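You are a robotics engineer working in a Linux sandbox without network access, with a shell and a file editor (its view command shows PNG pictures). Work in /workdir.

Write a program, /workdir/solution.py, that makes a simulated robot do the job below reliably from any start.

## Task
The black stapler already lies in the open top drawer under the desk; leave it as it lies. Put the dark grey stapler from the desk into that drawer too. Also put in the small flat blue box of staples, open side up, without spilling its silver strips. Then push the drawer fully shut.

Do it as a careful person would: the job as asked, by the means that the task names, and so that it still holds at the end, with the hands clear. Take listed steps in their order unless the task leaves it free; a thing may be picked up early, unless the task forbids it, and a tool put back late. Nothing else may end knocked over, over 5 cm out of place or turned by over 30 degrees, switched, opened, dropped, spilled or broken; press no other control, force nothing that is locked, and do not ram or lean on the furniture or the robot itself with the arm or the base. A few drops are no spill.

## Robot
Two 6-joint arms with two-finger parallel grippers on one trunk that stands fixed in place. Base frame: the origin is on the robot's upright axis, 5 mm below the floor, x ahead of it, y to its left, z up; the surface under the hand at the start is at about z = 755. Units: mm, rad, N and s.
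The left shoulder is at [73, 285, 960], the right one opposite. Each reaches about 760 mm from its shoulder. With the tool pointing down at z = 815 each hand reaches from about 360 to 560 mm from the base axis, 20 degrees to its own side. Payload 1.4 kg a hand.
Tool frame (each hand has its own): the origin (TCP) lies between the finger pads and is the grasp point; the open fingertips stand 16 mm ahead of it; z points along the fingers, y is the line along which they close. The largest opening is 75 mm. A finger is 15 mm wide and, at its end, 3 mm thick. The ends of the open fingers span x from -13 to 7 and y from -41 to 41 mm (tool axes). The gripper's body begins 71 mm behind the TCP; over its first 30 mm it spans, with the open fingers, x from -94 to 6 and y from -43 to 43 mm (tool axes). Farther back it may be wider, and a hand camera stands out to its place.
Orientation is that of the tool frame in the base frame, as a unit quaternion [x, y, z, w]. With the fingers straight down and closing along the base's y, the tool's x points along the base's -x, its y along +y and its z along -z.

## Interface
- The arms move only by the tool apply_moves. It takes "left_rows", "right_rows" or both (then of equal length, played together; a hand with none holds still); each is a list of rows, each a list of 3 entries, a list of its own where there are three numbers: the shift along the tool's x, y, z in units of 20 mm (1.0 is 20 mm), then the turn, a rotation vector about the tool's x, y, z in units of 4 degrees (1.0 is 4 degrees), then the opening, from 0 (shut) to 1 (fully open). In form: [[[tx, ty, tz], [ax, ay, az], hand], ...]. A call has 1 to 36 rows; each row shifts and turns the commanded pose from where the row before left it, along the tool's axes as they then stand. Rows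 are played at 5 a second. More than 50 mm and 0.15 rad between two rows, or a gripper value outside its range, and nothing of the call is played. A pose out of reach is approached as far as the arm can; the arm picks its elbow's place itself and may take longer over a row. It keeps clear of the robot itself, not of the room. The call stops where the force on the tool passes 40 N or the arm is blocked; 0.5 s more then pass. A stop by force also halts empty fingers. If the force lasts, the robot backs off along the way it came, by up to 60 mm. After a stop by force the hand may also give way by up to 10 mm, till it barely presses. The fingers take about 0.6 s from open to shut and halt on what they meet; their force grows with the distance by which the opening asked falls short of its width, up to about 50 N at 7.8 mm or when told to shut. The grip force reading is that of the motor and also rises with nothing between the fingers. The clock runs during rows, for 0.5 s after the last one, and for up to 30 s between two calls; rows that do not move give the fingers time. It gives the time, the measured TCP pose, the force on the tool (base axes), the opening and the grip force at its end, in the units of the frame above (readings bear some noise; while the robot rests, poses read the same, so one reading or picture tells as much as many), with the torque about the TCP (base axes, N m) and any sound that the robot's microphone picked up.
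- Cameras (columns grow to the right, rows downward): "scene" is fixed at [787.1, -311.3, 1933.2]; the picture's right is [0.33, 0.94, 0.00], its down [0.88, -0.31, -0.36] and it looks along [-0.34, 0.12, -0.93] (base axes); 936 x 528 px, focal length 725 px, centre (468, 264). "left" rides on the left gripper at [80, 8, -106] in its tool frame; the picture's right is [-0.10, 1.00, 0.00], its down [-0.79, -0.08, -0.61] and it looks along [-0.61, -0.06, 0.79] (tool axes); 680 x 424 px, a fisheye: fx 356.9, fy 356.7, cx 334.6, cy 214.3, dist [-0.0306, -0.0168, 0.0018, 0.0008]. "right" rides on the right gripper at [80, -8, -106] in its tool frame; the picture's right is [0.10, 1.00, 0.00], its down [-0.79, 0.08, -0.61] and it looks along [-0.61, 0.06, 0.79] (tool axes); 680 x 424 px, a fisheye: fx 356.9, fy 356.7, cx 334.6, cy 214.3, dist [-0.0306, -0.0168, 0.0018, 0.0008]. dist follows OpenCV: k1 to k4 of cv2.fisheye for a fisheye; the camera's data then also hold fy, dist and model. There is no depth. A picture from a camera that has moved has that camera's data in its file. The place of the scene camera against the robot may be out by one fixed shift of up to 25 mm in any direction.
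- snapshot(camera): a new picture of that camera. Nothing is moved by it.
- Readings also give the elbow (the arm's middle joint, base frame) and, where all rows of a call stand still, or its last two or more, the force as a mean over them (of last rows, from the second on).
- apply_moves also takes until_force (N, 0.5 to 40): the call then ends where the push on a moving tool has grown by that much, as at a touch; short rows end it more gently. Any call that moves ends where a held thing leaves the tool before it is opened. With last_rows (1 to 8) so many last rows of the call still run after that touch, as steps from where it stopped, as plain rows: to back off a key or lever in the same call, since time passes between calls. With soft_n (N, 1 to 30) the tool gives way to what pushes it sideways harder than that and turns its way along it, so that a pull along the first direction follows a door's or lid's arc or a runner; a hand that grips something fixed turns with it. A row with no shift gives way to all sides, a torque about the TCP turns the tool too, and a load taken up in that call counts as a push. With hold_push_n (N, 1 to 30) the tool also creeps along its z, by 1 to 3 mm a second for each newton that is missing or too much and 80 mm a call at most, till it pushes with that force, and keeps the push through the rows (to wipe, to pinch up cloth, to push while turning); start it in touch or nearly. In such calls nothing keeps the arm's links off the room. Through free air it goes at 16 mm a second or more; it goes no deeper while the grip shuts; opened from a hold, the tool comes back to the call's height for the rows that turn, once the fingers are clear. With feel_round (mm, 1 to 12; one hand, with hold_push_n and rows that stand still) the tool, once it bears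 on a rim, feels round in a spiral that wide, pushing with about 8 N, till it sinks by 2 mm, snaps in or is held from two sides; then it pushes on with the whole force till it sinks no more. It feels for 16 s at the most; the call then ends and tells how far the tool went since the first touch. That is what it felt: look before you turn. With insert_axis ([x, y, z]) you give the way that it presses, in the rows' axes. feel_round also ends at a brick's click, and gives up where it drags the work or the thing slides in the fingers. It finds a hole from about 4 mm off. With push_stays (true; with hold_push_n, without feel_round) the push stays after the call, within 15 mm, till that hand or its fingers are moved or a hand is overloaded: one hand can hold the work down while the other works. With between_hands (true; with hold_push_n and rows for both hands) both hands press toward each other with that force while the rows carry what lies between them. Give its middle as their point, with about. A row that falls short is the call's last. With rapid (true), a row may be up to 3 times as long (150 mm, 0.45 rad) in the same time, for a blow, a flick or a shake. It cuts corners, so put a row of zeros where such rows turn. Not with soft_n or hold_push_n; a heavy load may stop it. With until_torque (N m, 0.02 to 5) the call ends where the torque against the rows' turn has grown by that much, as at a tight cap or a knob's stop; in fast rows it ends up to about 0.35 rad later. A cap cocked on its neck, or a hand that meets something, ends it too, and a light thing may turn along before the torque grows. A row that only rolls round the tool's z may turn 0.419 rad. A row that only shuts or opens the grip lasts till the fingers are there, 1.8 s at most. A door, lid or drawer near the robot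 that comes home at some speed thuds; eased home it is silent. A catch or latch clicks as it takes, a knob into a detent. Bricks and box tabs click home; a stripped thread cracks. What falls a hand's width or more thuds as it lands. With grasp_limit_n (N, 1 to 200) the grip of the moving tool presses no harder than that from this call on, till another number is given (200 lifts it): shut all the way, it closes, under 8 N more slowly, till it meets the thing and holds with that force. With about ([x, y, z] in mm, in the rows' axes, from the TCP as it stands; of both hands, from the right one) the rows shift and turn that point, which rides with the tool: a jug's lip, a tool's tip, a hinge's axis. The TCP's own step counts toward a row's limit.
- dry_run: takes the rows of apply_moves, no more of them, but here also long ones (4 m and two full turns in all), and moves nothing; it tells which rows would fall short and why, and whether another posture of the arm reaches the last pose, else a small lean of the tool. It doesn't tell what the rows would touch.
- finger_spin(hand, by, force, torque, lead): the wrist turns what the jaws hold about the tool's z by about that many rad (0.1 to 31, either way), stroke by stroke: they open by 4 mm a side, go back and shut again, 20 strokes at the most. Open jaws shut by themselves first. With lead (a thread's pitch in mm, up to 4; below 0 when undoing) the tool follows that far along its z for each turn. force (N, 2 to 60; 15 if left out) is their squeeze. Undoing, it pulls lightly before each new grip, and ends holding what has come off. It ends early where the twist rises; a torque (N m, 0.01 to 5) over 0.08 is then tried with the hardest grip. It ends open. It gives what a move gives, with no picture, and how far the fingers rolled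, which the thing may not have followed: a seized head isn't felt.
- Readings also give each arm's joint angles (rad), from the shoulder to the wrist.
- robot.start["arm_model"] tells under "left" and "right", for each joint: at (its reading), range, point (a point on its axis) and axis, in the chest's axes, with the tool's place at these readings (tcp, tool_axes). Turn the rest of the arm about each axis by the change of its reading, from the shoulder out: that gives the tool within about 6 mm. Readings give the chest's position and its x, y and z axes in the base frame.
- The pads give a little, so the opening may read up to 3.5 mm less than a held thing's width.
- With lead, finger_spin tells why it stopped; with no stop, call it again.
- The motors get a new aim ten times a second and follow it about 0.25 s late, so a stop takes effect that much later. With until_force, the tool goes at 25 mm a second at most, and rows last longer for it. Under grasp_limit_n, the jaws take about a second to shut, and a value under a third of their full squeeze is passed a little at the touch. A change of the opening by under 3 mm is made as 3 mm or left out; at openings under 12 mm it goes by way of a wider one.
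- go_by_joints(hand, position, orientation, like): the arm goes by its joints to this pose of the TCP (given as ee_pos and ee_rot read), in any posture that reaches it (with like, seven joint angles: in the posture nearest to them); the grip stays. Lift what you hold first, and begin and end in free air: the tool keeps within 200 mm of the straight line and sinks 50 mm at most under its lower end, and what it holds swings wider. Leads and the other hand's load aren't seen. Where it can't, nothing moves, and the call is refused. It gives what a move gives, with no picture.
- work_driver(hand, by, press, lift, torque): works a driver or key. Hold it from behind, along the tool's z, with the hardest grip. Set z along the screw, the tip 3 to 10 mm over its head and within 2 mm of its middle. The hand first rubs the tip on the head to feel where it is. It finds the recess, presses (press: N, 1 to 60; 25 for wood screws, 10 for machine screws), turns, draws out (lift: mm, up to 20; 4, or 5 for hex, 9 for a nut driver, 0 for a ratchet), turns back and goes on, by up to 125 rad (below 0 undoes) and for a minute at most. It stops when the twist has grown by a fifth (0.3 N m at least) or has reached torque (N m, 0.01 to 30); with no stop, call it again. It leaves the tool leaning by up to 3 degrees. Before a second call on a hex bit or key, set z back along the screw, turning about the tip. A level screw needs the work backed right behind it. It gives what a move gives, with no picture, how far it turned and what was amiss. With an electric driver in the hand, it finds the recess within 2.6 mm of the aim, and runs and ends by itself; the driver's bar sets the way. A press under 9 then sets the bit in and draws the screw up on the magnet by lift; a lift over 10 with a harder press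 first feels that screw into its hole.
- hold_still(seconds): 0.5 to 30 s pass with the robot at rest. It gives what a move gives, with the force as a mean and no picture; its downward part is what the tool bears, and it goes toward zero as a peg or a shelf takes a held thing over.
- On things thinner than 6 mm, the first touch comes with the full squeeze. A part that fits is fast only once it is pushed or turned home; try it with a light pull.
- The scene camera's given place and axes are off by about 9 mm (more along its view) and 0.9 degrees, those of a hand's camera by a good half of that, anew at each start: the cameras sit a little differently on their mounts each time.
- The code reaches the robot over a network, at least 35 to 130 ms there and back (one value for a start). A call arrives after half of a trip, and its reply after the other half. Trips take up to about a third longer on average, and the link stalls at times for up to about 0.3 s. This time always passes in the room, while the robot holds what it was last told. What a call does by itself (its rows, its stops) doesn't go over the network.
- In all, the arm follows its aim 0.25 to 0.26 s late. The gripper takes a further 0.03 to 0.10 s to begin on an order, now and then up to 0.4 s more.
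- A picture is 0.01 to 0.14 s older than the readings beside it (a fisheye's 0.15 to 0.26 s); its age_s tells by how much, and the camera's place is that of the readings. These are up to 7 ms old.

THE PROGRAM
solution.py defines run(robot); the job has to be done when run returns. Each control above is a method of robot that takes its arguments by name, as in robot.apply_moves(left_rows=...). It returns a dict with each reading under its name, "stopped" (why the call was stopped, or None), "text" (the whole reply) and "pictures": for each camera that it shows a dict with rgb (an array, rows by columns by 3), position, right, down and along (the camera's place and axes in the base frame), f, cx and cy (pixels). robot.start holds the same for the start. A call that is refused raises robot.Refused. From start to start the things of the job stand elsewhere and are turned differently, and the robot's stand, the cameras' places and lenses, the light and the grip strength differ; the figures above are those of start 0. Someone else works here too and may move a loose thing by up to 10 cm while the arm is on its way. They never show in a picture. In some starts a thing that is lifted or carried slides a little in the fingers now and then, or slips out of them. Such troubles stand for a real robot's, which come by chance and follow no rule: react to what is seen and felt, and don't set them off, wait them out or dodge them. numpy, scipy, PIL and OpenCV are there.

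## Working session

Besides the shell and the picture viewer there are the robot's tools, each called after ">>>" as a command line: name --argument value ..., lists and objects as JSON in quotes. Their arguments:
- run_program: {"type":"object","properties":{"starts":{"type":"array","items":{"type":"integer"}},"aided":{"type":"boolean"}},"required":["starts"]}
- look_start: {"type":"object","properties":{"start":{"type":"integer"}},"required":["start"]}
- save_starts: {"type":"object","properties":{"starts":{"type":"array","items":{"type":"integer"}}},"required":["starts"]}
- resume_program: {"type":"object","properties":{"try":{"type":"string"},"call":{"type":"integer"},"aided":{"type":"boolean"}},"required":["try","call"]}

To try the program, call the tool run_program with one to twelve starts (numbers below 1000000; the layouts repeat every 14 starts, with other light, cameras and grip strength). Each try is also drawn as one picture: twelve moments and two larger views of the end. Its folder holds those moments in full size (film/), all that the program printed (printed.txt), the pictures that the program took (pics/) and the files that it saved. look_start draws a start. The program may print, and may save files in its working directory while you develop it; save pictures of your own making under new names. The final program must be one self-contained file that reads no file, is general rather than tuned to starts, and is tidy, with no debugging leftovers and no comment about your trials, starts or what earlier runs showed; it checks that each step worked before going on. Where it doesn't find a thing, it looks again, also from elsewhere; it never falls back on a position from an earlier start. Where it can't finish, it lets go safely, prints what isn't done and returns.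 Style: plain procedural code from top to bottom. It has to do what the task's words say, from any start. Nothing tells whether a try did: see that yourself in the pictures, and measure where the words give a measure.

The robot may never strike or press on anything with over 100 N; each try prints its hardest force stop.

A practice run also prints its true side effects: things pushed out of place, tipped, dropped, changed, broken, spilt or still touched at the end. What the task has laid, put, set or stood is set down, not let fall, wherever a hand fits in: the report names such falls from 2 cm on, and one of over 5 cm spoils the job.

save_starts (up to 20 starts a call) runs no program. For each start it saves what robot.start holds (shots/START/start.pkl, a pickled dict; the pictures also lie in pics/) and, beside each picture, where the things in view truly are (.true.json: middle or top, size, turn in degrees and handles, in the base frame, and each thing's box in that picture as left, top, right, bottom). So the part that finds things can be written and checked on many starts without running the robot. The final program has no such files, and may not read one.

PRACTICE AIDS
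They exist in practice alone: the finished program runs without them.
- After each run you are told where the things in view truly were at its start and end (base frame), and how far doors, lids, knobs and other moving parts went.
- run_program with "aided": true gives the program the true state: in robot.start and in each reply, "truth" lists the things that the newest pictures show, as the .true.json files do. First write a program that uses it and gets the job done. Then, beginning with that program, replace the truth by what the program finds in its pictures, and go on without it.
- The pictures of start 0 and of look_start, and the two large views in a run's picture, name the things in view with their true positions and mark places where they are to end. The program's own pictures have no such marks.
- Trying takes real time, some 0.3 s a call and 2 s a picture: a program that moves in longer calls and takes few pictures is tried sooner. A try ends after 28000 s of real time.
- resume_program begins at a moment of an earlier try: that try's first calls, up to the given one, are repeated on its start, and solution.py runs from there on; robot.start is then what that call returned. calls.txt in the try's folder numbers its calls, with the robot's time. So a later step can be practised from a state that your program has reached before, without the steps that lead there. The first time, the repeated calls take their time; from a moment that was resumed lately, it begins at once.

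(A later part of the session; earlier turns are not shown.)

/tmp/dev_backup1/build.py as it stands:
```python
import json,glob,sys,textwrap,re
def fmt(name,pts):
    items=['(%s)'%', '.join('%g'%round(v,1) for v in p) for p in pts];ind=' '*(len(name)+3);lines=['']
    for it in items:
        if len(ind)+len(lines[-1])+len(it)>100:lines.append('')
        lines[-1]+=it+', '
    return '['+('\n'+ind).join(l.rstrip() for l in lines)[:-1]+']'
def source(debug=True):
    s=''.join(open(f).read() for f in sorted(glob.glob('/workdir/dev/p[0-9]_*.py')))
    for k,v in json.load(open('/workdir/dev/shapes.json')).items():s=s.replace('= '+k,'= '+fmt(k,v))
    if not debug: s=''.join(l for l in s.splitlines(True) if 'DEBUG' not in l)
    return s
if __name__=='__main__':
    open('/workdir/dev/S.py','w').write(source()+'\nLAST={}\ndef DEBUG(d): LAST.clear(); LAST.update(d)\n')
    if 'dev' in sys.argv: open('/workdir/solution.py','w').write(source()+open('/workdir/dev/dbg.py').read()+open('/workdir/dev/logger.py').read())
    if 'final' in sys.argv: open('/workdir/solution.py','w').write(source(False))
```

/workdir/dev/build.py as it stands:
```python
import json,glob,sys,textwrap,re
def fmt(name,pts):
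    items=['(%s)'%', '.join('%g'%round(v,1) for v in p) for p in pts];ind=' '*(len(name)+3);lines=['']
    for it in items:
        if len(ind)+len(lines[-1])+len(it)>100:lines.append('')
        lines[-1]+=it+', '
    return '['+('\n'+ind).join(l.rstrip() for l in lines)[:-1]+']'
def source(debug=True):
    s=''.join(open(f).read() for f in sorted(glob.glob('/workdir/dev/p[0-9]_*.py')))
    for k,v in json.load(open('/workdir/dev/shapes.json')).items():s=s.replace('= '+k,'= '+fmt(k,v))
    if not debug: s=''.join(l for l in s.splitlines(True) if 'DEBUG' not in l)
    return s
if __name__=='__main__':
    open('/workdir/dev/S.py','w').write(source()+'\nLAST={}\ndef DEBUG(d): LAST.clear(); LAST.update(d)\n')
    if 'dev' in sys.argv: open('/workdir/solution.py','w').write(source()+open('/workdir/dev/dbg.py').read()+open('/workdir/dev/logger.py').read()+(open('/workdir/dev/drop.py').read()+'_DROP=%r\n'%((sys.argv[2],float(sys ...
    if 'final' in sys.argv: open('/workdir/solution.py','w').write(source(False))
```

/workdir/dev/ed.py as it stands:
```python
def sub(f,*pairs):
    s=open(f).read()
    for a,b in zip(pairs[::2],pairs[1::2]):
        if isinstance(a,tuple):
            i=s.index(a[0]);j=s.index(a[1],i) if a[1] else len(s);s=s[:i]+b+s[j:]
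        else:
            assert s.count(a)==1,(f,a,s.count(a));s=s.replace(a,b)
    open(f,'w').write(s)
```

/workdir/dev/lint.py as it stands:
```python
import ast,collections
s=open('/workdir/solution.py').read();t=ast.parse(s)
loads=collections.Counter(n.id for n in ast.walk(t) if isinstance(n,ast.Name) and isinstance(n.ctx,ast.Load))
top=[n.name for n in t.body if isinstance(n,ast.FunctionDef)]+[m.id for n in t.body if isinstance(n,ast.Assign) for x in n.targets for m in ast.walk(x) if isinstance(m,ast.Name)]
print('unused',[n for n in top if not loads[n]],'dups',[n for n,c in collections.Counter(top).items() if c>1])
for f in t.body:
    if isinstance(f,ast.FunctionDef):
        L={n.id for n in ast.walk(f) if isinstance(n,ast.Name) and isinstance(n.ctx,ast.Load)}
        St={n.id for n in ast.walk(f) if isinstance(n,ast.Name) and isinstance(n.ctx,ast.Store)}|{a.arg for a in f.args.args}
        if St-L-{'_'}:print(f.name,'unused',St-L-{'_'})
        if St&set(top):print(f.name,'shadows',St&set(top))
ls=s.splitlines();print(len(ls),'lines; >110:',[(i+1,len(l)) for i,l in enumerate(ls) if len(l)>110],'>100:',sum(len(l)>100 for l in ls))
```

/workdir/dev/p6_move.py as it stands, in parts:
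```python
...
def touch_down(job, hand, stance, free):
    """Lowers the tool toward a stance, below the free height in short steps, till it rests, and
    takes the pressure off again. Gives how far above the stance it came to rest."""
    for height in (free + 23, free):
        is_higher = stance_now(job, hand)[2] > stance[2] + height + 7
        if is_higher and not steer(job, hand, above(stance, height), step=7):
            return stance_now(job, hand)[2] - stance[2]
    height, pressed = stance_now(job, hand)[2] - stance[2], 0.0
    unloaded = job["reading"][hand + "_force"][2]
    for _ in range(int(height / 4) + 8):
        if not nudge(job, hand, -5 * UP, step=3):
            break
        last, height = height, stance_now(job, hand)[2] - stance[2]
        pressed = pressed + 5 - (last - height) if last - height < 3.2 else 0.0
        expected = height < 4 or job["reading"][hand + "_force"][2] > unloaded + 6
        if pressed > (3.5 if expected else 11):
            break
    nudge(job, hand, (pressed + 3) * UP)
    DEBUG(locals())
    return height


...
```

```bash
cd /workdir/dev; python3 - <<'E'
from ed import sub
sub('p6_move.py','''        expected = height < 4 or job["reading"][hand + "_force"][2] > unloaded + 6
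        if pressed > (3.5 if expected else 11):
''','''        load = job["reading"][hand + "_force"][2] - unloaded
        expected = height < 4 or load > 6
        if pressed > (3.5 if expected else 11) or load > 16:
''')
E
python3 build.py final; python3 lint.py; cp ../solution.py final_043.py; md5sum ../solution.py; diff final_039.py ../solution.py | wc -l
```

```text
unused ['run'] dups ['SHAPES']
1614 lines; >110: [] >100: 46
13b185e1d12ebbf154aacb1f3f5a5e53  ../solution.py
7
```

>>> run_program --starts '[800,801,802,803,804,805,806,807,808,809,810,811]'

```text
start 800: the program ran to its end; ended at 252 s after 133 calls; force stops 0; side effects: none; picture: runs/043_start800/film.png
truly, at the start (base frame, mm): grey stapler middle [297.0, -283.0, 771.0], turned 39.0 degrees; top desk drawer top [489.0, -17.0, 475.0], turned -176.0 degrees; staple box middle [418.0, -288.0, 762.0], turned -176.0 degrees; top drawer middle [489.0, -3.0, 502.0], slid to 341.0 (shut 0.0, open 350.0); grey stapler lever middle [292.0, -277.0, 799.0], turned to -0.0 degrees (shut 0.0, open 10.0); grey stapler tray middle [290.0, -274.0, 782.0], slid to 0.2 (shut 0.0, open 82.0); grey stapler release button middle [341.0, -337.0, 770.0], slid to -0.0 (shut 0.0, open 3.0); staple strip middle [392.0, -291.0, 762.0], turned -173.0 degrees; staple strip middle [418.0, -289.0, 762.0], turned -176.0 degrees; staple strip middle [444.0, -286.0, 762.0], turned -179.0 degrees; drawer key middle [325.0, 156.0, 584.0], turned to 0.0 degrees (shut 0.0, open 90.0)
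truly, at the end (base frame, mm): top drawer middle [510.0, -343.0, 502.0], slid to -0.0 (shut 0.0, open 350.0); desk lamp middle [141.0, -831.0, 983.0], turned -86.0 degrees
truly, parts that move: top drawer slides from 0 (shut) to 350 (open) mm: 341 at the start, -0 to 341 on the way, -0 at the end; grey stapler lever turns from 0 (shut) to 10 (open) degrees: -0 at the start, -0 to -0 on the way, -0 at the end; grey stapler tray slides from 0 (shut) to 82 (open) mm: 0.2 at the start, 0 to 0.2 on the way, 0 at the end; grey stapler release button slides from 0 (shut) to 3 (open) mm: -0 at the start, -0 to -0 on the way, -0 at the end; drawer key turns from 0 (shut) to 90 (open) degrees: 0 at the start, 0 to 0 on the way, 0 at the end; black stapler lever turns from 0 (shut) to 12 (open) degrees: -0 at the start, -0 to -0 on the way, -0 at the end; black stapler tray slides from 0 (shut) to 82 (open) mm: 0.2 at the start, 0.2 to 0.2 on the way, 0.2 at the end; black stapler magazine turns from 0 (shut) to 8 (open) degrees: 0 at the start, 0 to 0 on the way, 0 at the end
The stapler is not between the fingers; looking for it.
The stapler is not between the fingers; looking for it.
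Done: both things are in the drawer and it is shut.

start 801: the program ran to its end; ended at 171 s after 96 calls; force stops 0; side effects: none; picture: runs/043_start801/film.png
truly, at the start (base frame, mm): grey stapler middle [286.0, -376.0, 774.0], turned -11.0 degrees; top desk drawer top [534.0, -81.0, 478.0], turned 179.0 degrees; staple box middle [440.0, -345.0, 765.0], turned 179.0 degrees; top drawer middle [535.0, -67.0, 505.0], slid to 341.0 (shut 0.0, open 350.0); grey stapler lever middle [288.0, -369.0, 802.0], turned to -0.0 degrees (shut 0.0, open 10.0); grey stapler tray middle [289.0, -365.0, 785.0], slid to 0.2 (shut 0.0, open 82.0); staple strip middle [414.0, -346.0, 765.0], turned -178.0 degrees; staple strip middle [440.0, -346.0, 765.0], turned 179.0 degrees; staple strip middle [466.0, -345.0, 765.0], turned 176.0 degrees; drawer key middle [385.0, 105.0, 588.0], turned to 0.0 degrees (shut 0.0, open 90.0)
truly, at the end (base frame, mm): top drawer middle [528.0, -408.0, 505.0], slid to -0.0 (shut 0.0, open 350.0); drawer key middle [377.0, -236.0, 588.0], turned to 0.0 degrees (shut 0.0, open 90.0); desk lamp middle [119.0, -863.0, 986.0], turned -91.0 degrees
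truly, parts that move: top drawer slides from 0 (shut) to 350 (open) mm: 341 at the start, 0 to 341 on the way, -0 at the end; grey stapler lever turns from 0 (shut) to 10 (open) degrees: -0 at the start, -0 to 1.1 on the way, -0 at the end; grey stapler tray slides from 0 (shut) to 82 (open) mm: 0.2 at the start, 0 to 0.2 on the way, 0 at the end; drawer key turns from 0 (shut) to 90 (open) degrees: 0 at the start, 0 to 0 on the way, 0 at the end; black stapler lever turns from 0 (shut) to 12 (open) degrees: -0 at the start, -0 to -0 on the way, -0 at the end; black stapler tray slides from 0 (shut) to 82 (open) mm: 0.2 at the start, 0.2 to 0.2 on the way, 0.2 at the end; black stapler magazine turns from 0 (shut) to 8 (open) degrees: 0 at the start, 0 to 0 on the way, 0 at the end; middle drawer slides from 0 (shut) to 350 (open) mm: 0 at the start, 0 to 0 on the way, 0 at the end
Done: both things are in the drawer and it is shut.

start 802: the program ran to its end; ended at 228 s after 126 calls; force stops 0; side effects: none; picture: runs/043_start802/film.png
truly, at the start (base frame, mm): grey stapler middle [297.0, -256.0, 763.0], turned -8.0 degrees; top desk drawer top [502.0, 41.0, 467.0], turned -176.0 degrees; staple box middle [431.0, -230.0, 754.0], turned -176.0 degrees; top drawer middle [503.0, 55.0, 493.0], slid to 341.0 (shut 0.0, open 350.0); grey stapler lever middle [298.0, -248.0, 791.0], turned to -0.0 degrees (shut 0.0, open 10.0); grey stapler tray middle [299.0, -244.0, 774.0], slid to 0.2 (shut 0.0, open 82.0); staple strip middle [405.0, -233.0, 754.0], turned -173.0 degrees; staple strip middle [431.0, -231.0, 754.0], turned -176.0 degrees; staple strip middle [457.0, -228.0, 754.0], turned -179.0 degrees
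truly, at the end (base frame, mm): top drawer middle [524.0, -285.0, 493.0], slid to -0.0 (shut 0.0, open 350.0); desk lamp middle [155.0, -773.0, 975.0], turned -86.0 degrees; desk lamp switch middle [229.0, -815.0, 769.0], slid to -0.0 (shut 0.0, open 2.0); desk lamp plug middle [361.0, -875.0, 917.0], turned -176.0 degrees; white box lid middle [584.0, -761.0, 931.0], turned -176.0 degrees; desk lamp cord middle [355.0, -839.0, 790.0]
truly, parts that move: top drawer slides from 0 (shut) to 350 (open) mm: 341 at the start, -0 to 341 on the way, -0 at the end; grey stapler lever turns from 0 (shut) to 10 (open) degrees: -0 at the start, -0 to -0 on the way, -0 at the end; grey stapler tray slides from 0 (shut) to 82 (open) mm: 0.2 at the start, 0.2 to 0.2 on the way, 0.2 at the end; drawer key turns from 0 (shut) to 90 (open) degrees: 0 at the start, 0 to 0 on the way, 0 at the end; grey stapler release button slides from 0 (shut) to 3 (open) mm: -0 at the start, -0 to -0 on the way, -0 at the end; grey stapler magazine turns from 0 (shut) to 6 (open) degrees: 0 at the start, 0 to 0 on the way, 0 at the end; black stapler lever turns from 0 (shut) to 12 (open) degrees: -0 at the start, -0 to -0 on the way, -0 at the end; black stapler magazine turns from 0 (shut) to 8 (open) degrees: 0 at the start, 0 to 0 on the way, 0 at the end
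Done: both things are in the drawer and it is shut.

start 803: the program ran to its end; ended at 189 s after 96 calls; force stops 0; side effects: none; picture: runs/043_start803/film.png
truly, at the start (base frame, mm): grey stapler middle [219.0, -373.0, 774.0], turned 172.0 degrees; top desk drawer top [463.0, 4.0, 478.0], turned -179.0 degrees; staple box middle [379.0, -263.0, 765.0], turned -179.0 degrees; top drawer middle [464.0, 18.0, 504.0], slid to 341.0 (shut 0.0, open 350.0); staple strip middle [353.0, -265.0, 765.0], turned -176.0 degrees; staple strip middle [379.0, -264.0, 765.0], turned -179.0 degrees; staple strip middle [405.0, -263.0, 765.0], turned 178.0 degrees; grey stapler release button middle [229.0, -304.0, 773.0], slid to -0.0 (shut 0.0, open 3.0); grey stapler lever middle [218.0, -380.0, 802.0], turned to -0.0 degrees (shut 0.0, open 10.0); drawer key middle [307.0, 184.0, 587.0], turned to 0.0 degrees (shut 0.0, open 90.0)
truly, at the end (base frame, mm): top drawer middle [469.0, -323.0, 504.0], slid to -0.0 (shut 0.0, open 350.0); desk lamp middle [78.0, -793.0, 986.0], turned -89.0 degrees; white box lid middle [508.0, -801.0, 942.0], turned -179.0 degrees; white storage box middle [508.0, -801.0, 858.0], turned -179.0 degrees
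truly, parts that move: top drawer slides from 0 (shut) to 350 (open) mm: 341 at the start, -0 to 341.2 on the way, -0 at the end; grey stapler release button slides from 0 (shut) to 3 (open) mm: -0 at the start, -0 to -0 on the way, -0 at the end; grey stapler lever turns from 0 (shut) to 10 (open) degrees: -0 at the start, -0 to -0 on the way, -0 at the end; drawer key turns from 0 (shut) to 90 (open) degrees: 0 at the start, 0 to 0 on the way, 0 at the end; black stapler lever turns from 0 (shut) to 12 (open) degrees: -0 at the start, -0 to -0 on the way, -0 at the end; black stapler magazine turns from 0 (shut) to 8 (open) degrees: 0 at the start, 0 to 0 on the way, 0 at the end; black stapler tray slides from 0 (shut) to 82 (open) mm: 0.2 at the start, 0.2 to 0.2 on the way, 0.2 at the end; middle drawer slides from 0 (shut) to 350 (open) mm: 0 at the start, 0 to 0 on the way, 0 at the end
Done: both things are in the drawer and it is shut.

start 804: the program ran to its end; ended at 232 s after 122 calls; force stops 0; side effects: none; picture: runs/043_start804/film.png
truly, at the start (base frame, mm): grey stapler middle [298.0, -267.0, 762.0], turned -171.0 degrees; top desk drawer top [534.0, 45.0, 466.0], turned -176.0 degrees; staple box middle [467.0, -227.0, 753.0], turned -176.0 degrees; top drawer middle [534.0, 59.0, 493.0], slid to 341.0 (shut 0.0, open 350.0); grey stapler lever middle [300.0, -275.0, 790.0], turned to -0.0 degrees (shut 0.0, open 10.0); staple strip middle [441.0, -231.0, 753.0], turned -173.0 degrees; grey stapler release button middle [288.0, -198.0, 761.0], slid to -0.0 (shut 0.0, open 3.0); staple strip middle [467.0, -228.0, 753.0], turned -176.0 degrees; staple strip middle [493.0, -225.0, 753.0], turned -179.0 degrees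; drawer key middle [367.0, 215.0, 575.0], turned to 0.0 degrees (shut 0.0, open 90.0)
truly, at the end (base frame, mm): top drawer middle [560.0, -281.0, 493.0], slid to -0.0 (shut 0.0, open 350.0); desk lamp middle [199.0, -775.0, 974.0], turned -86.0 degrees; desk lamp switch middle [275.0, -816.0, 768.0], slid to -0.0 (shut 0.0, open 2.0); invoice top sheet middle [-79.0, -556.0, 747.0], its own corners [[-20.0, -442.0, 747.0], [-166.0, -461.0, 747.0], [-139.0, -669.0, 747.0], [8.0, -650.0, 747.0]], 100% lying open; desk lamp plug middle [407.0, -874.0, 916.0], turned -176.0 degrees; invoice bottom sheet middle [-84.0, -553.0, 746.0], its own corners [[-27.0, -438.0, 746.0], [-173.0, -461.0, 746.0], [-140.0, -668.0, 746.0], [6.0, -645.0, 746.0]], 100% lying open
truly, parts that move: top drawer slides from 0 (shut) to 350 (open) mm: 341 at the start, -0 to 341 on the way, -0 at the end; grey stapler lever turns from 0 (shut) to 10 (open) degrees: -0 at the start, -0 to -0 on the way, -0 at the end; grey stapler release button slides from 0 (shut) to 3 (open) mm: -0 at the start, -0 to -0 on the way, -0 at the end; drawer key turns from 0 (shut) to 90 (open) degrees: 0 at the start, 0 to 0 on the way, 0 at the end; desk lamp switch slides from 0 (shut) to 2 (open) mm: -0 at the start, -0 to -0 on the way, -0 at the end; black stapler lever turns from 0 (shut) to 12 (open) degrees: -0 at the start, -0 to -0 on the way, -0 at the end; black stapler release button slides from 0 (shut) to 3 (open) mm: -0 at the start, -0 to -0 on the way, -0 at the end; lock bar slides from 0 (shut) to 6 (open) mm: -0 at the start, -0 to -0 on the way, -0 at the end
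Done: both things are in the drawer and it is shut.

start 805: the program ran to its end; ended at 158 s after 93 calls; force stops 0; side effects: none; picture: runs/043_start805/film.png
truly, at the start (base frame, mm): grey stapler middle [242.0, -441.0, 759.0], turned 54.0 degrees; top desk drawer top [454.0, -93.0, 463.0], turned 174.0 degrees; staple box middle [339.0, -348.0, 750.0], turned 174.0 degrees; top drawer middle [457.0, -80.0, 490.0], slid to 341.0 (shut 0.0, open 350.0); grey stapler lever middle [236.0, -436.0, 787.0], turned to -0.0 degrees (shut 0.0, open 10.0); grey stapler magazine middle [245.0, -443.0, 775.0], turned to 0.0 degrees (shut 0.0, open 6.0); grey stapler tray middle [233.0, -434.0, 770.0], slid to 0.2 (shut 0.0, open 82.0); staple strip middle [313.0, -348.0, 750.0], turned 177.0 degrees; staple strip middle [339.0, -350.0, 750.0], turned 174.0 degrees; staple strip middle [364.0, -351.0, 750.0], turned 171.0 degrees; drawer key middle [321.0, 104.0, 573.0], turned to 0.0 degrees (shut 0.0, open 90.0)
truly, at the end (base frame, mm): top drawer middle [421.0, -419.0, 490.0], slid to -0.0 (shut 0.0, open 350.0); drawer key middle [285.0, -235.0, 573.0], turned to 0.0 degrees (shut 0.0, open 90.0)
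truly, parts that move: top drawer slides from 0 (shut) to 350 (open) mm: 341 at the start, -0 to 341 on the way, -0 at the end; grey stapler lever turns from 0 (shut) to 10 (open) degrees: -0 at the start, -0 to -0 on the way, -0 at the end; grey stapler magazine turns from 0 (shut) to 6 (open) degrees: 0 at the start, 0 to 0 on the way, 0 at the end; grey stapler tray slides from 0 (shut) to 82 (open) mm: 0.2 at the start, 0.1 to 0.2 on the way, 0.1 at the end; drawer key turns from 0 (shut) to 90 (open) degrees: 0 at the start, 0 to 0 on the way, 0 at the end; black stapler lever turns from 0 (shut) to 12 (open) degrees: -0 at the start, -0 to -0 on the way, -0 at the end; middle drawer slides from 0 (shut) to 350 (open) mm: 0 at the start, 0 to 0 on the way, 0 at the end; lock bar slides from 0 (shut) to 6 (open) mm: -0 at the start, -0 to -0 on the way, -0 at the end
Done: both things are in the drawer and it is shut.

start 806: the program ran to its end; ended at 174 s after 103 calls; force stops 0; side effects: none; picture: runs/043_start806/film.png
truly, at the start (base frame, mm): grey stapler middle [286.0, -449.0, 773.0], turned 47.0 degrees; top desk drawer top [520.0, -52.0, 477.0], turned -179.0 degrees; staple box middle [434.0, -319.0, 764.0], turned -179.0 degrees; top drawer middle [521.0, -38.0, 504.0], slid to 341.0 (shut 0.0, open 350.0); staple strip middle [408.0, -321.0, 764.0], turned -176.0 degrees; grey stapler lever middle [280.0, -444.0, 801.0], turned to -0.0 degrees (shut 0.0, open 10.0); staple strip middle [434.0, -320.0, 764.0], turned -179.0 degrees; grey stapler tray middle [277.0, -441.0, 784.0], slid to 0.2 (shut 0.0, open 82.0); grey stapler magazine middle [288.0, -451.0, 789.0], turned to 0.0 degrees (shut 0.0, open 6.0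); staple strip middle [460.0, -318.0, 764.0], turned 178.0 degrees; drawer key middle [365.0, 129.0, 586.0], turned to 0.0 degrees (shut 0.0, open 90.0)
truly, at the end (base frame, mm): top drawer middle [524.0, -379.0, 504.0], slid to -0.0 (shut 0.0, open 350.0); desk lamp middle [130.0, -847.0, 985.0], turned -89.0 degrees; drawer key middle [368.0, -212.0, 586.0], turned to 0.0 degrees (shut 0.0, open 90.0)
truly, parts that move: top drawer slides from 0 (shut) to 350 (open) mm: 341 at the start, 0 to 341.2 on the way, -0 at the end; grey stapler lever turns from 0 (shut) to 10 (open) degrees: -0 at the start, -0 to -0 on the way, -0 at the end; grey stapler tray slides from 0 (shut) to 82 (open) mm: 0.2 at the start, 0 to 0.2 on the way, 0 at the end; grey stapler magazine turns from 0 (shut) to 6 (open) degrees: 0 at the start, 0 to 0 on the way, 0 at the end; drawer key turns from 0 (shut) to 90 (open) degrees: 0 at the start, 0 to 0 on the way, 0 at the end; black stapler lever turns from 0 (shut) to 12 (open) degrees: -0 at the start, -0 to -0 on the way, -0 at the end; middle drawer slides from 0 (shut) to 350 (open) mm: 0 at the start, 0 to 0 on the way, 0 at the end; lock bar slides from 0 (shut) to 6 (open) mm: -0 at the start, -0 to -0 on the way, -0 at the end
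Done: both things are in the drawer and it is shut.

start 807: the program ran to its end; ended at 191 s after 98 calls; force stops 0; side effects: none; picture: runs/043_start807/film.png
truly, at the start (base frame, mm): grey stapler middle [301.0, -486.0, 775.0], turned -21.0 degrees; top desk drawer top [528.0, -105.0, 479.0], turned 175.0 degrees; staple box middle [415.0, -361.0, 766.0], turned 175.0 degrees; top drawer middle [530.0, -91.0, 506.0], slid to 341.0 (shut 0.0, open 350.0); staple strip middle [389.0, -361.0, 766.0], turned 178.0 degrees; staple strip middle [415.0, -362.0, 766.0], turned 175.0 degrees; staple strip middle [441.0, -364.0, 766.0], turned 172.0 degrees; grey stapler lever middle [304.0, -479.0, 803.0], turned to -0.0 degrees (shut 0.0, open 10.0); grey stapler tray middle [305.0, -476.0, 786.0], slid to 0.2 (shut 0.0, open 82.0); grey stapler magazine middle [300.0, -489.0, 791.0], turned to 0.0 degrees (shut 0.0, open 6.0); drawer key middle [392.0, 91.0, 588.0], turned to 0.0 degrees (shut 0.0, open 90.0)
truly, at the end (base frame, mm): top drawer middle [498.0, -431.0, 506.0], slid to -0.0 (shut 0.0, open 350.0); drawer key middle [361.0, -248.0, 588.0], turned to 0.0 degrees (shut 0.0, open 90.0)
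truly, parts that move: top drawer slides from 0 (shut) to 350 (open) mm: 341 at the start, 0 to 341 on the way, -0 at the end; grey stapler lever turns from 0 (shut) to 10 (open) degrees: -0 at the start, -0 to -0 on the way, -0 at the end; grey stapler tray slides from 0 (shut) to 82 (open) mm: 0.2 at the start, 0.1 to 0.2 on the way, 0.1 at the end; grey stapler magazine turns from 0 (shut) to 6 (open) degrees: 0 at the start, 0 to 0 on the way, 0 at the end; drawer key turns from 0 (shut) to 90 (open) degrees: 0 at the start, 0 to 0 on the way, 0 at the end; black stapler lever turns from 0 (shut) to 12 (open) degrees: -0 at the start, -0 to -0 on the way, -0 at the end; middle drawer slides from 0 (shut) to 350 (open) mm: 0 at the start, 0 to 0 on the way, 0 at the end; lock bar slides from 0 (shut) to 6 (open) mm: -0 at the start, -0 to -0 on the way, -0 at the end
Done: both things are in the drawer and it is shut.

start 808: the program ran to its end; ended at 168 s after 95 calls; force stops 0; side effects: none; picture: runs/043_start808/film.png
truly, at the start (base frame, mm): grey stapler middle [297.0, -465.0, 763.0], turned 115.0 degrees; top desk drawer top [518.0, -81.0, 467.0], turned 177.0 degrees; staple box middle [415.0, -342.0, 754.0], turned 177.0 degrees; top drawer middle [520.0, -68.0, 494.0], slid to 341.0 (shut 0.0, open 350.0); grey stapler lever middle [290.0, -468.0, 791.0], turned to -0.0 degrees (shut 0.0, open 10.0); grey stapler magazine middle [300.0, -464.0, 779.0], turned to 0.0 degrees (shut 0.0, open 6.0); grey stapler tray middle [287.0, -470.0, 774.0], slid to 0.2 (shut 0.0, open 82.0); grey stapler release button middle [361.0, -436.0, 762.0], slid to -0.0 (shut 0.0, open 3.0); staple strip middle [389.0, -342.0, 754.0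], turned 180.0 degrees; staple strip middle [415.0, -343.0, 754.0], turned 177.0 degrees; staple strip middle [441.0, -343.0, 754.0], turned 174.0 degrees; drawer key middle [376.0, 110.0, 576.0], turned to 0.0 degrees (shut 0.0, open 90.0)
truly, at the end (base frame, mm): top drawer middle [500.0, -408.0, 494.0], slid to -0.0 (shut 0.0, open 350.0); drawer key middle [356.0, -231.0, 576.0], turned to 0.0 degrees (shut 0.0, open 90.0)
truly, parts that move: top drawer slides from 0 (shut) to 350 (open) mm: 341 at the start, -0 to 341 on the way, -0 at the end; grey stapler lever turns from 0 (shut) to 10 (open) degrees: -0 at the start, -0 to -0 on the way, -0 at the end; grey stapler magazine turns from 0 (shut) to 6 (open) degrees: 0 at the start, 0 to 0 on the way, 0 at the end; grey stapler tray slides from 0 (shut) to 82 (open) mm: 0.2 at the start, 0.1 to 0.2 on the way, 0.2 at the end; grey stapler release button slides from 0 (shut) to 3 (open) mm: -0 at the start, -0 to -0 on the way, -0 at the end; drawer key turns from 0 (shut) to 90 (open) degrees: 0 at the start, 0 to 0 on the way, 0 at the end; black stapler lever turns from 0 (shut) to 12 (open) degrees: -0 at the start, -0 to -0 on the way, -0 at the end; black stapler tray slides from 0 (shut) to 82 (open) mm: 0.2 at the start, 0.2 to 0.2 on the way, 0.2 at the end
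Done: both things are in the drawer and it is shut.

start 809: the program ran to its end; ended at 156 s after 88 calls; force stops 0; side effects: none; picture: runs/043_start809/film.png
truly, at the start (base frame, mm): grey stapler middle [281.0, -301.0, 774.0], turned 140.0 degrees; top desk drawer top [524.0, -42.0, 478.0], turned -178.0 degrees; staple box middle [445.0, -310.0, 765.0], turned -178.0 degrees; top drawer middle [525.0, -28.0, 505.0], slid to 341.0 (shut 0.0, open 350.0); grey stapler lever middle [276.0, -307.0, 802.0], turned to -0.0 degrees (shut 0.0, open 10.0); grey stapler magazine middle [283.0, -298.0, 790.0], turned to 0.0 degrees (shut 0.0, open 6.0); grey stapler release button middle [326.0, -247.0, 774.0], slid to -0.0 (shut 0.0, open 3.0); grey stapler tray middle [274.0, -310.0, 785.0], slid to 0.2 (shut 0.0, open 82.0); staple strip middle [419.0, -313.0, 765.0], turned -175.0 degrees; staple strip middle [445.0, -311.0, 765.0], turned -178.0 degrees; staple strip middle [471.0, -309.0, 765.0], turned 179.0 degrees; drawer key middle [365.0, 136.0, 587.0], turned to 0.0 degrees (shut 0.0, open 90.0)
truly, at the end (base frame, mm): top drawer middle [537.0, -369.0, 505.0], slid to -0.0 (shut 0.0, open 350.0); desk lamp middle [154.0, -846.0, 986.0], turned -88.0 degrees; drawer key middle [377.0, -205.0, 587.0], turned to 0.0 degrees (shut 0.0, open 90.0)
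truly, parts that move: top drawer slides from 0 (shut) to 350 (open) mm: 341 at the start, 0 to 341 on the way, -0 at the end; grey stapler lever turns from 0 (shut) to 10 (open) degrees: -0 at the start, -0 to -0 on the way, -0 at the end; grey stapler magazine turns from 0 (shut) to 6 (open) degrees: 0 at the start, 0 to 0 on the way, 0 at the end; grey stapler release button slides from 0 (shut) to 3 (open) mm: -0 at the start, -0 to -0 on the way, -0 at the end; grey stapler tray slides from 0 (shut) to 82 (open) mm: 0.2 at the start, 0.2 to 0.2 on the way, 0.2 at the end; drawer key turns from 0 (shut) to 90 (open) degrees: 0 at the start, 0 to 0 on the way, 0 at the end; black stapler lever turns from 0 (shut) to 12 (open) degrees: -0 at the start, -0 to -0 on the way, -0 at the end; middle drawer slides from 0 (shut) to 350 (open) mm: 0 at the start, 0 to 0 on the way, 0 at the end
Done: both things are in the drawer and it is shut.

start 810: the program ran to its end; ended at 262 s after 150 calls; force stops 0; side effects: none; picture: runs/043_start810/film.png
truly, at the start (base frame, mm): grey stapler middle [456.0, -211.0, 762.0], turned -141.0 degrees; top desk drawer top [458.0, 200.0, 466.0], turned -141.0 degrees; staple box middle [558.0, -61.0, 753.0], turned -141.0 degrees; top drawer middle [450.0, 211.0, 493.0], slid to 341.0 (shut 0.0, open 350.0); invoice top sheet middle [299.0, -643.0, 747.0], its own corners [[283.0, -516.0, 747.0], [173.0, -616.0, 747.0], [315.0, -771.0, 747.0], [424.0, -671.0, 747.0]], 100% lying open; invoice bottom sheet middle [294.0, -644.0, 747.0], its own corners [[274.0, -517.0, 747.0], [168.0, -619.0, 747.0], [313.0, -771.0, 747.0], [420.0, -668.0, 747.0]], 100% lying open; grey stapler lever middle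 [461.0, -217.0, 790.0], turned to -0.0 degrees (shut 0.0, open 10.0); grey stapler tray middle [464.0, -220.0, 773.0], slid to 0.2 (shut 0.0, open 82.0); grey stapler magazine middle [454.0, -209.0, 778.0], turned to 0.0 degrees (shut 0.0, open 6.0); desk lamp middle [653.0, -663.0, 974.0], turned -51.0 degrees; grey stapler release button middle [412.0, -157.0, 762.0], slid to -0.0 (shut 0.0, open 3.0); order form top sheet middle [149.0, -760.0, 747.0], its own corners [[148.0, -632.0, 747.0], [28.0, -717.0, 747.0], [149.0, -889.0, 747.0], [270.0, -803.0, 747.0]], 100% lying open; sticky notes middle [354.0, -837.0, 751.0], turned -149.0 degrees; drawer key middle [224.0, 244.0, 576.0], turned to 0.0 degrees (shut 0.0, open 90.0); pen pot middle [492.0, -886.0, 795.0], turned -141.0 degrees
truly, at the end (base frame, mm): top drawer middle [666.0, -52.0, 493.0], slid to -0.0 (shut 0.0, open 350.0); invoice top sheet middle [299.0, -643.0, 747.0], its own corners [[283.0, -516.0, 747.0], [173.0, -616.0, 747.0], [315.0, -771.0, 747.0], [424.0, -671.0, 747.0]], 100% lying open; invoice bottom sheet middle [294.0, -644.0, 747.0], its own corners [[274.0, -517.0, 747.0], [168.0, -619.0, 747.0], [313.0, -771.0, 747.0], [420.0, -668.0, 747.0]], 100% lying open; order form top sheet middle [149.0, -760.0, 747.0], its own corners [[148.0, -632.0, 747.0], [28.0, -717.0, 747.0], [149.0, -889.0, 747.0], [270.0, -803.0, 747.0]], 100% lying open; order form bottom sheet middle [144.0, -760.0, 747.0], its own corners [[140.0, -632.0, 747.0], [22.0, -721.0, 747.0], [148.0, -889.0, 747.0], [266.0, -800.0, 747.0]], 100% lying open
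truly, parts that move: top drawer slides from 0 (shut) to 350 (open) mm: 341 at the start, -0 to 341 on the way, -0 at the end; grey stapler lever turns from 0 (shut) to 10 (open) degrees: -0 at the start, -0 to -0 on the way, -0 at the end; grey stapler tray slides from 0 (shut) to 82 (open) mm: 0.2 at the start, 0.2 to 0.2 on the way, 0.2 at the end; grey stapler magazine turns from 0 (shut) to 6 (open) degrees: 0 at the start, 0 to 0 on the way, 0 at the end; grey stapler release button slides from 0 (shut) to 3 (open) mm: -0 at the start, -0 to -0 on the way, -0 at the end; drawer key turns from 0 (shut) to 90 (open) degrees: 0 at the start, 0 to 0 on the way, 0 at the end; black stapler lever turns from 0 (shut) to 12 (open) degrees: -0 at the start, -0 to -0 on the way, -0 at the end; black stapler tray slides from 0 (shut) to 82 (open) mm: 0.2 at the start, 0.2 to 0.2 on the way, 0.2 at the end
Done: both things are in the drawer and it is shut.

start 811: the program ran to its end; ended at 168 s after 91 calls; force stops 0; side effects: none; picture: runs/043_start811/film.png
truly, at the start (base frame, mm): grey stapler middle [228.0, -417.0, 761.0], turned 156.0 degrees; top desk drawer top [455.0, -47.0, 465.0], turned 177.0 degrees; staple box middle [352.0, -308.0, 752.0], turned 177.0 degrees; top drawer middle [456.0, -33.0, 491.0], slid to 341.0 (shut 0.0, open 350.0); staple strip middle [326.0, -308.0, 752.0], turned 180.0 degrees; staple strip middle [352.0, -309.0, 752.0], turned 177.0 degrees; grey stapler release button middle [257.0, -353.0, 760.0], slid to -0.0 (shut 0.0, open 3.0); staple strip middle [378.0, -309.0, 752.0], turned 174.0 degrees; grey stapler lever middle [225.0, -424.0, 789.0], turned to -0.0 degrees (shut 0.0, open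 10.0); drawer key middle [312.0, 144.0, 574.0], turned to 0.0 degrees (shut 0.0, open 90.0)
truly, at the end (base frame, mm): top drawer middle [438.0, -373.0, 491.0], slid to -0.0 (shut 0.0, open 350.0); white box lid middle [443.0, -853.0, 929.0], turned 177.0 degrees
truly, parts that move: top drawer slides from 0 (shut) to 350 (open) mm: 341 at the start, -0 to 341.4 on the way, -0 at the end; grey stapler release button slides from 0 (shut) to 3 (open) mm: -0 at the start, -0 to -0 on the way, -0 at the end; grey stapler lever turns from 0 (shut) to 10 (open) degrees: -0 at the start, -0 to -0 on the way, -0 at the end; drawer key turns from 0 (shut) to 90 (open) degrees: 0 at the start, 0 to 0 on the way, 0 at the end; grey stapler tray slides from 0 (shut) to 82 (open) mm: 0.2 at the start, 0 to 0.2 on the way, 0 at the end; black stapler lever turns from 0 (shut) to 12 (open) degrees: -0 at the start, -0 to -0 on the way, -0 at the end; middle drawer slides from 0 (shut) to 350 (open) mm: 0 at the start, 0 to 0 on the way, 0 at the end; lock bar slides from 0 (shut) to 6 (open) mm: -0 at the start, -0 to -0 on the way, -0 at the end
Done: both things are in the drawer and it is shut.
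```

```bash
cd /workdir/dev; md5sum /workdir/solution.py final_043.py; cat inside.py; python3 inside.py 043; ls -la inside_043.png
```

```text
13b185e1d12ebbf154aacb1f3f5a5e53  /workdir/solution.py
13b185e1d12ebbf154aacb1f3f5a5e53  final_043.py
import glob,json,sys,cv2,numpy as np,re
run=sys.argv[1];tiles=[]
for d in sorted(glob.glob('../runs/%s_start*'%run)):
    s=int(d.split('start')[1])
    T=[t for t in json.load(open('../shots/%d/pics/000_scene.true.json'%({505:337,323:337,47:47,96:96,337:337}.get(s,s%14))))['things'] if t['name']=='top desk drawer'][0]
    c=np.array(T.get('top') or T.get('centre'),float)
    pics=sorted(glob.glob(d+'/pics/*.png'))[3:]
    calls=[int(l.split()[0]) for l in open(d+'/calls.txt') if 'snapshot' in l]
    assert len(calls)==len(pics)
    i=[i for i in range(2,len(pics)-3) if 'scene' in pics[i] and calls[i]-calls[i-1]==1 and 'scene' not in pics[i-2] and calls[i-1]-calls[i-2]>=7 and 'scene' not in pics[i-1] and 'scene' not in pics[i-3] and calls[i-2]-calls[i-3]<=7 and calls[i]>50 and 'scene' not in pics[i-4]]
    i=i[-1] if i else [i for i in range(20,len(pics)) if 'scene' in pics[i]][0]
    f=pics[i];J=json.load(open(f[:-3]+'json'));v=c-J['position'];z=v@J['along']
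    u,w=J['cx']+J['f']*(v@J['right'])/z,J['cy']+J['f']*(v@J['down'])/z;r=220*J['f']/z
    im=cv2.warpAffine(cv2.imread(f),np.array([[140/r,0,140-140/r*u],[0,140/r,140-140/r*w]]),(280,280),flags=cv2.INTER_CUBIC)
    h=cv2.resize(cv2.imread(pics[i-1])[:,60:620],(370,280),interpolation=cv2.INTER_AREA)
    im=(255*(np.hstack([im,h])/255)**0.65).astype('u1')
    cv2.putText(im,'%d #%d'%(s,calls[i]),(6,24),0,.7,(0,0,255),2);tiles.append(im)
while len(tiles)%3:tiles.append(0*tiles[0])
cv2.imwrite('inside_%s.png'%run,np.vstack([np.hstack(tiles[i:i+3]) for i in range(0,len(tiles),3)]))
-rw-r--r-- 1 agent agent 3154137 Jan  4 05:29 inside_043.png
```

View /workdir/dev/inside_043.png

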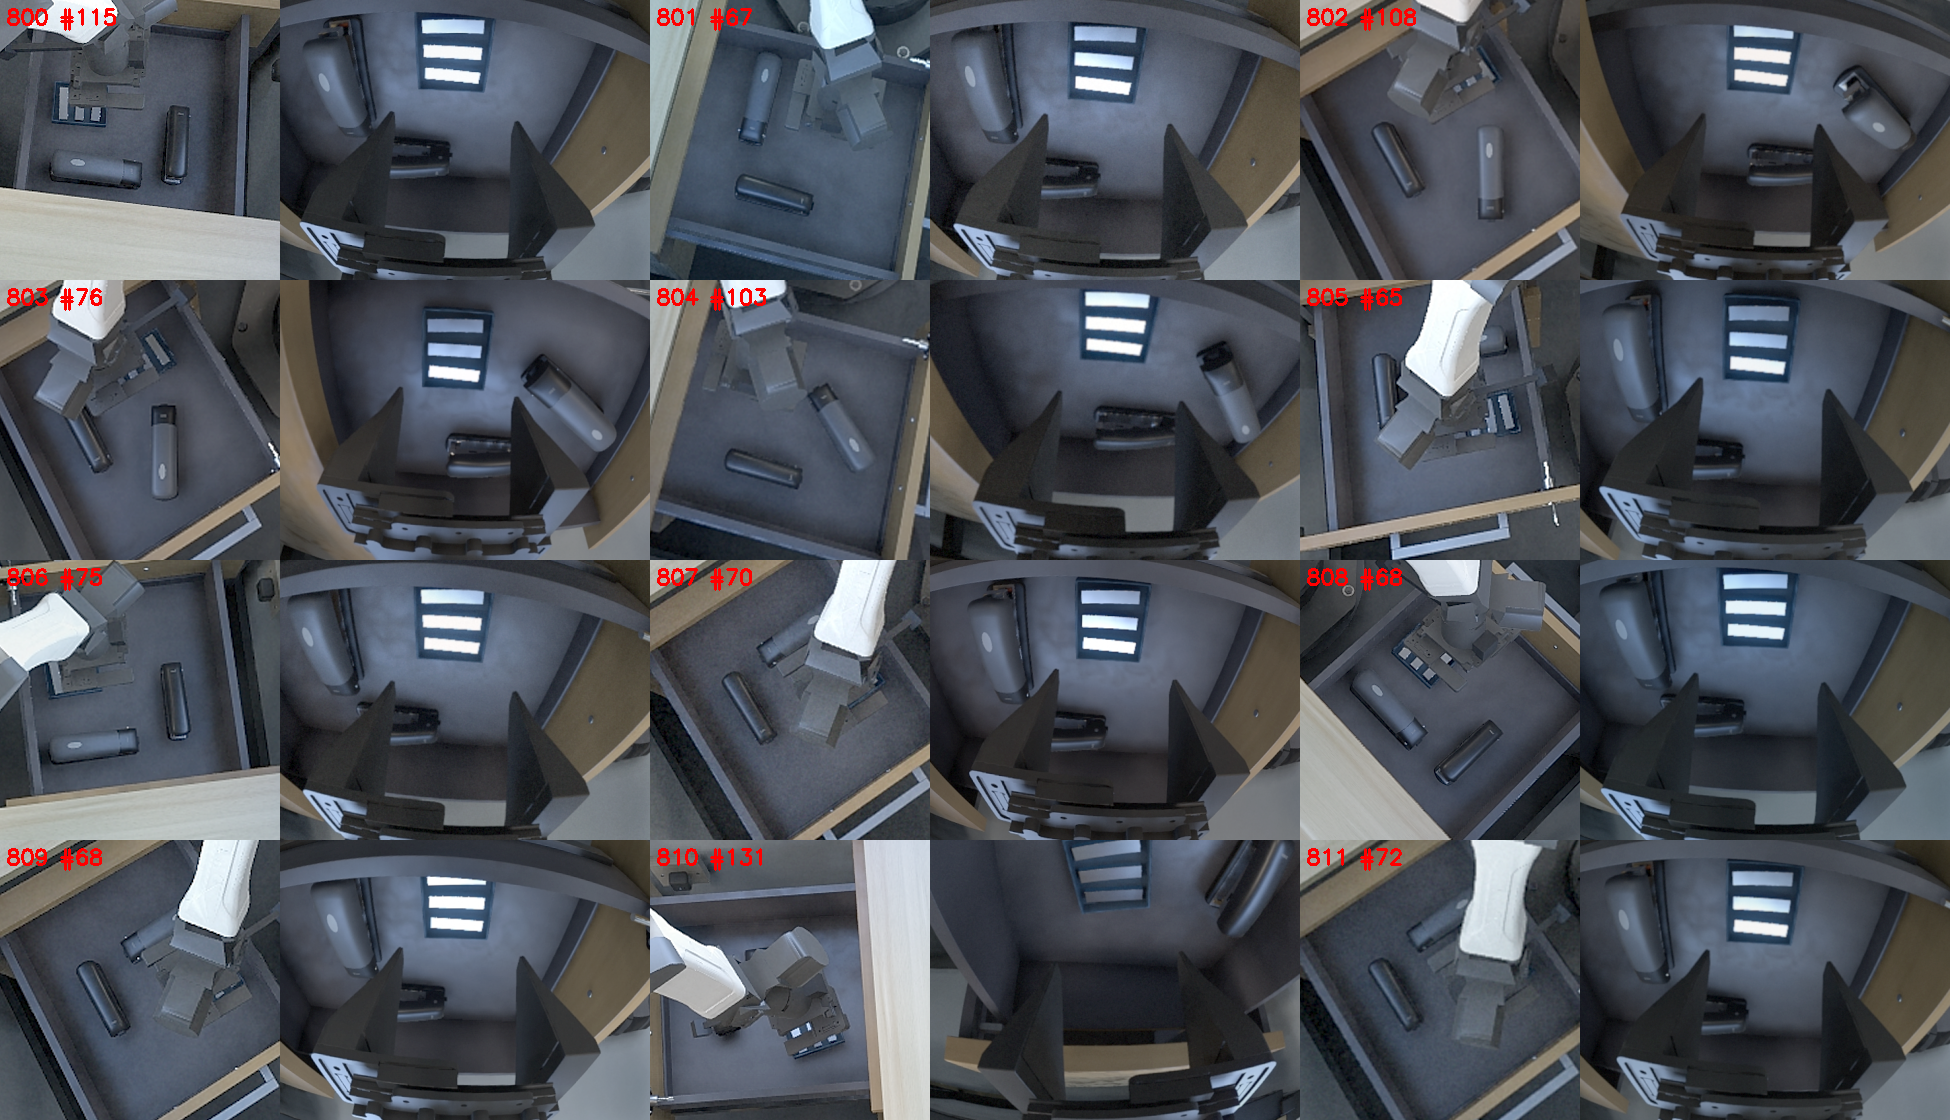

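```bash
cd /workdir; for d in runs/043_start*; do echo "== $d"; cat $d/printed.txt; done; ls runs/043_start800; ls runs | sed 's/_start.*//' | sort | uniq -c | tail -15
```

```text
== runs/043_start800
The stapler is not between the fingers; looking for it.
The stapler is not between the fingers; looking for it.
Done: both things are in the drawer and it is shut.
== runs/043_start801
Done: both things are in the drawer and it is shut.
== runs/043_start802
Done: both things are in the drawer and it is shut.
== runs/043_start803
Done: both things are in the drawer and it is shut.
== runs/043_start804
Done: both things are in the drawer and it is shut.
== runs/043_start805
Done: both things are in the drawer and it is shut.
== runs/043_start806
Done: both things are in the drawer and it is shut.
== runs/043_start807
Done: both things are in the drawer and it is shut.
== runs/043_start808
Done: both things are in the drawer and it is shut.
== runs/043_start809
Done: both things are in the drawer and it is shut.
== runs/043_start810
Done: both things are in the drawer and it is shut.
== runs/043_start811
Done: both things are in the drawer and it is shut.
calls.txt
film
film.png
pics
printed.txt
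solution.py
      1 022
     12 023
     12 029
      4 031
      3 032
     12 033
      1 034
      1 035
     12 036
      1 037
      1 038
     12 040
      1 041
      1 042
     12 043
```

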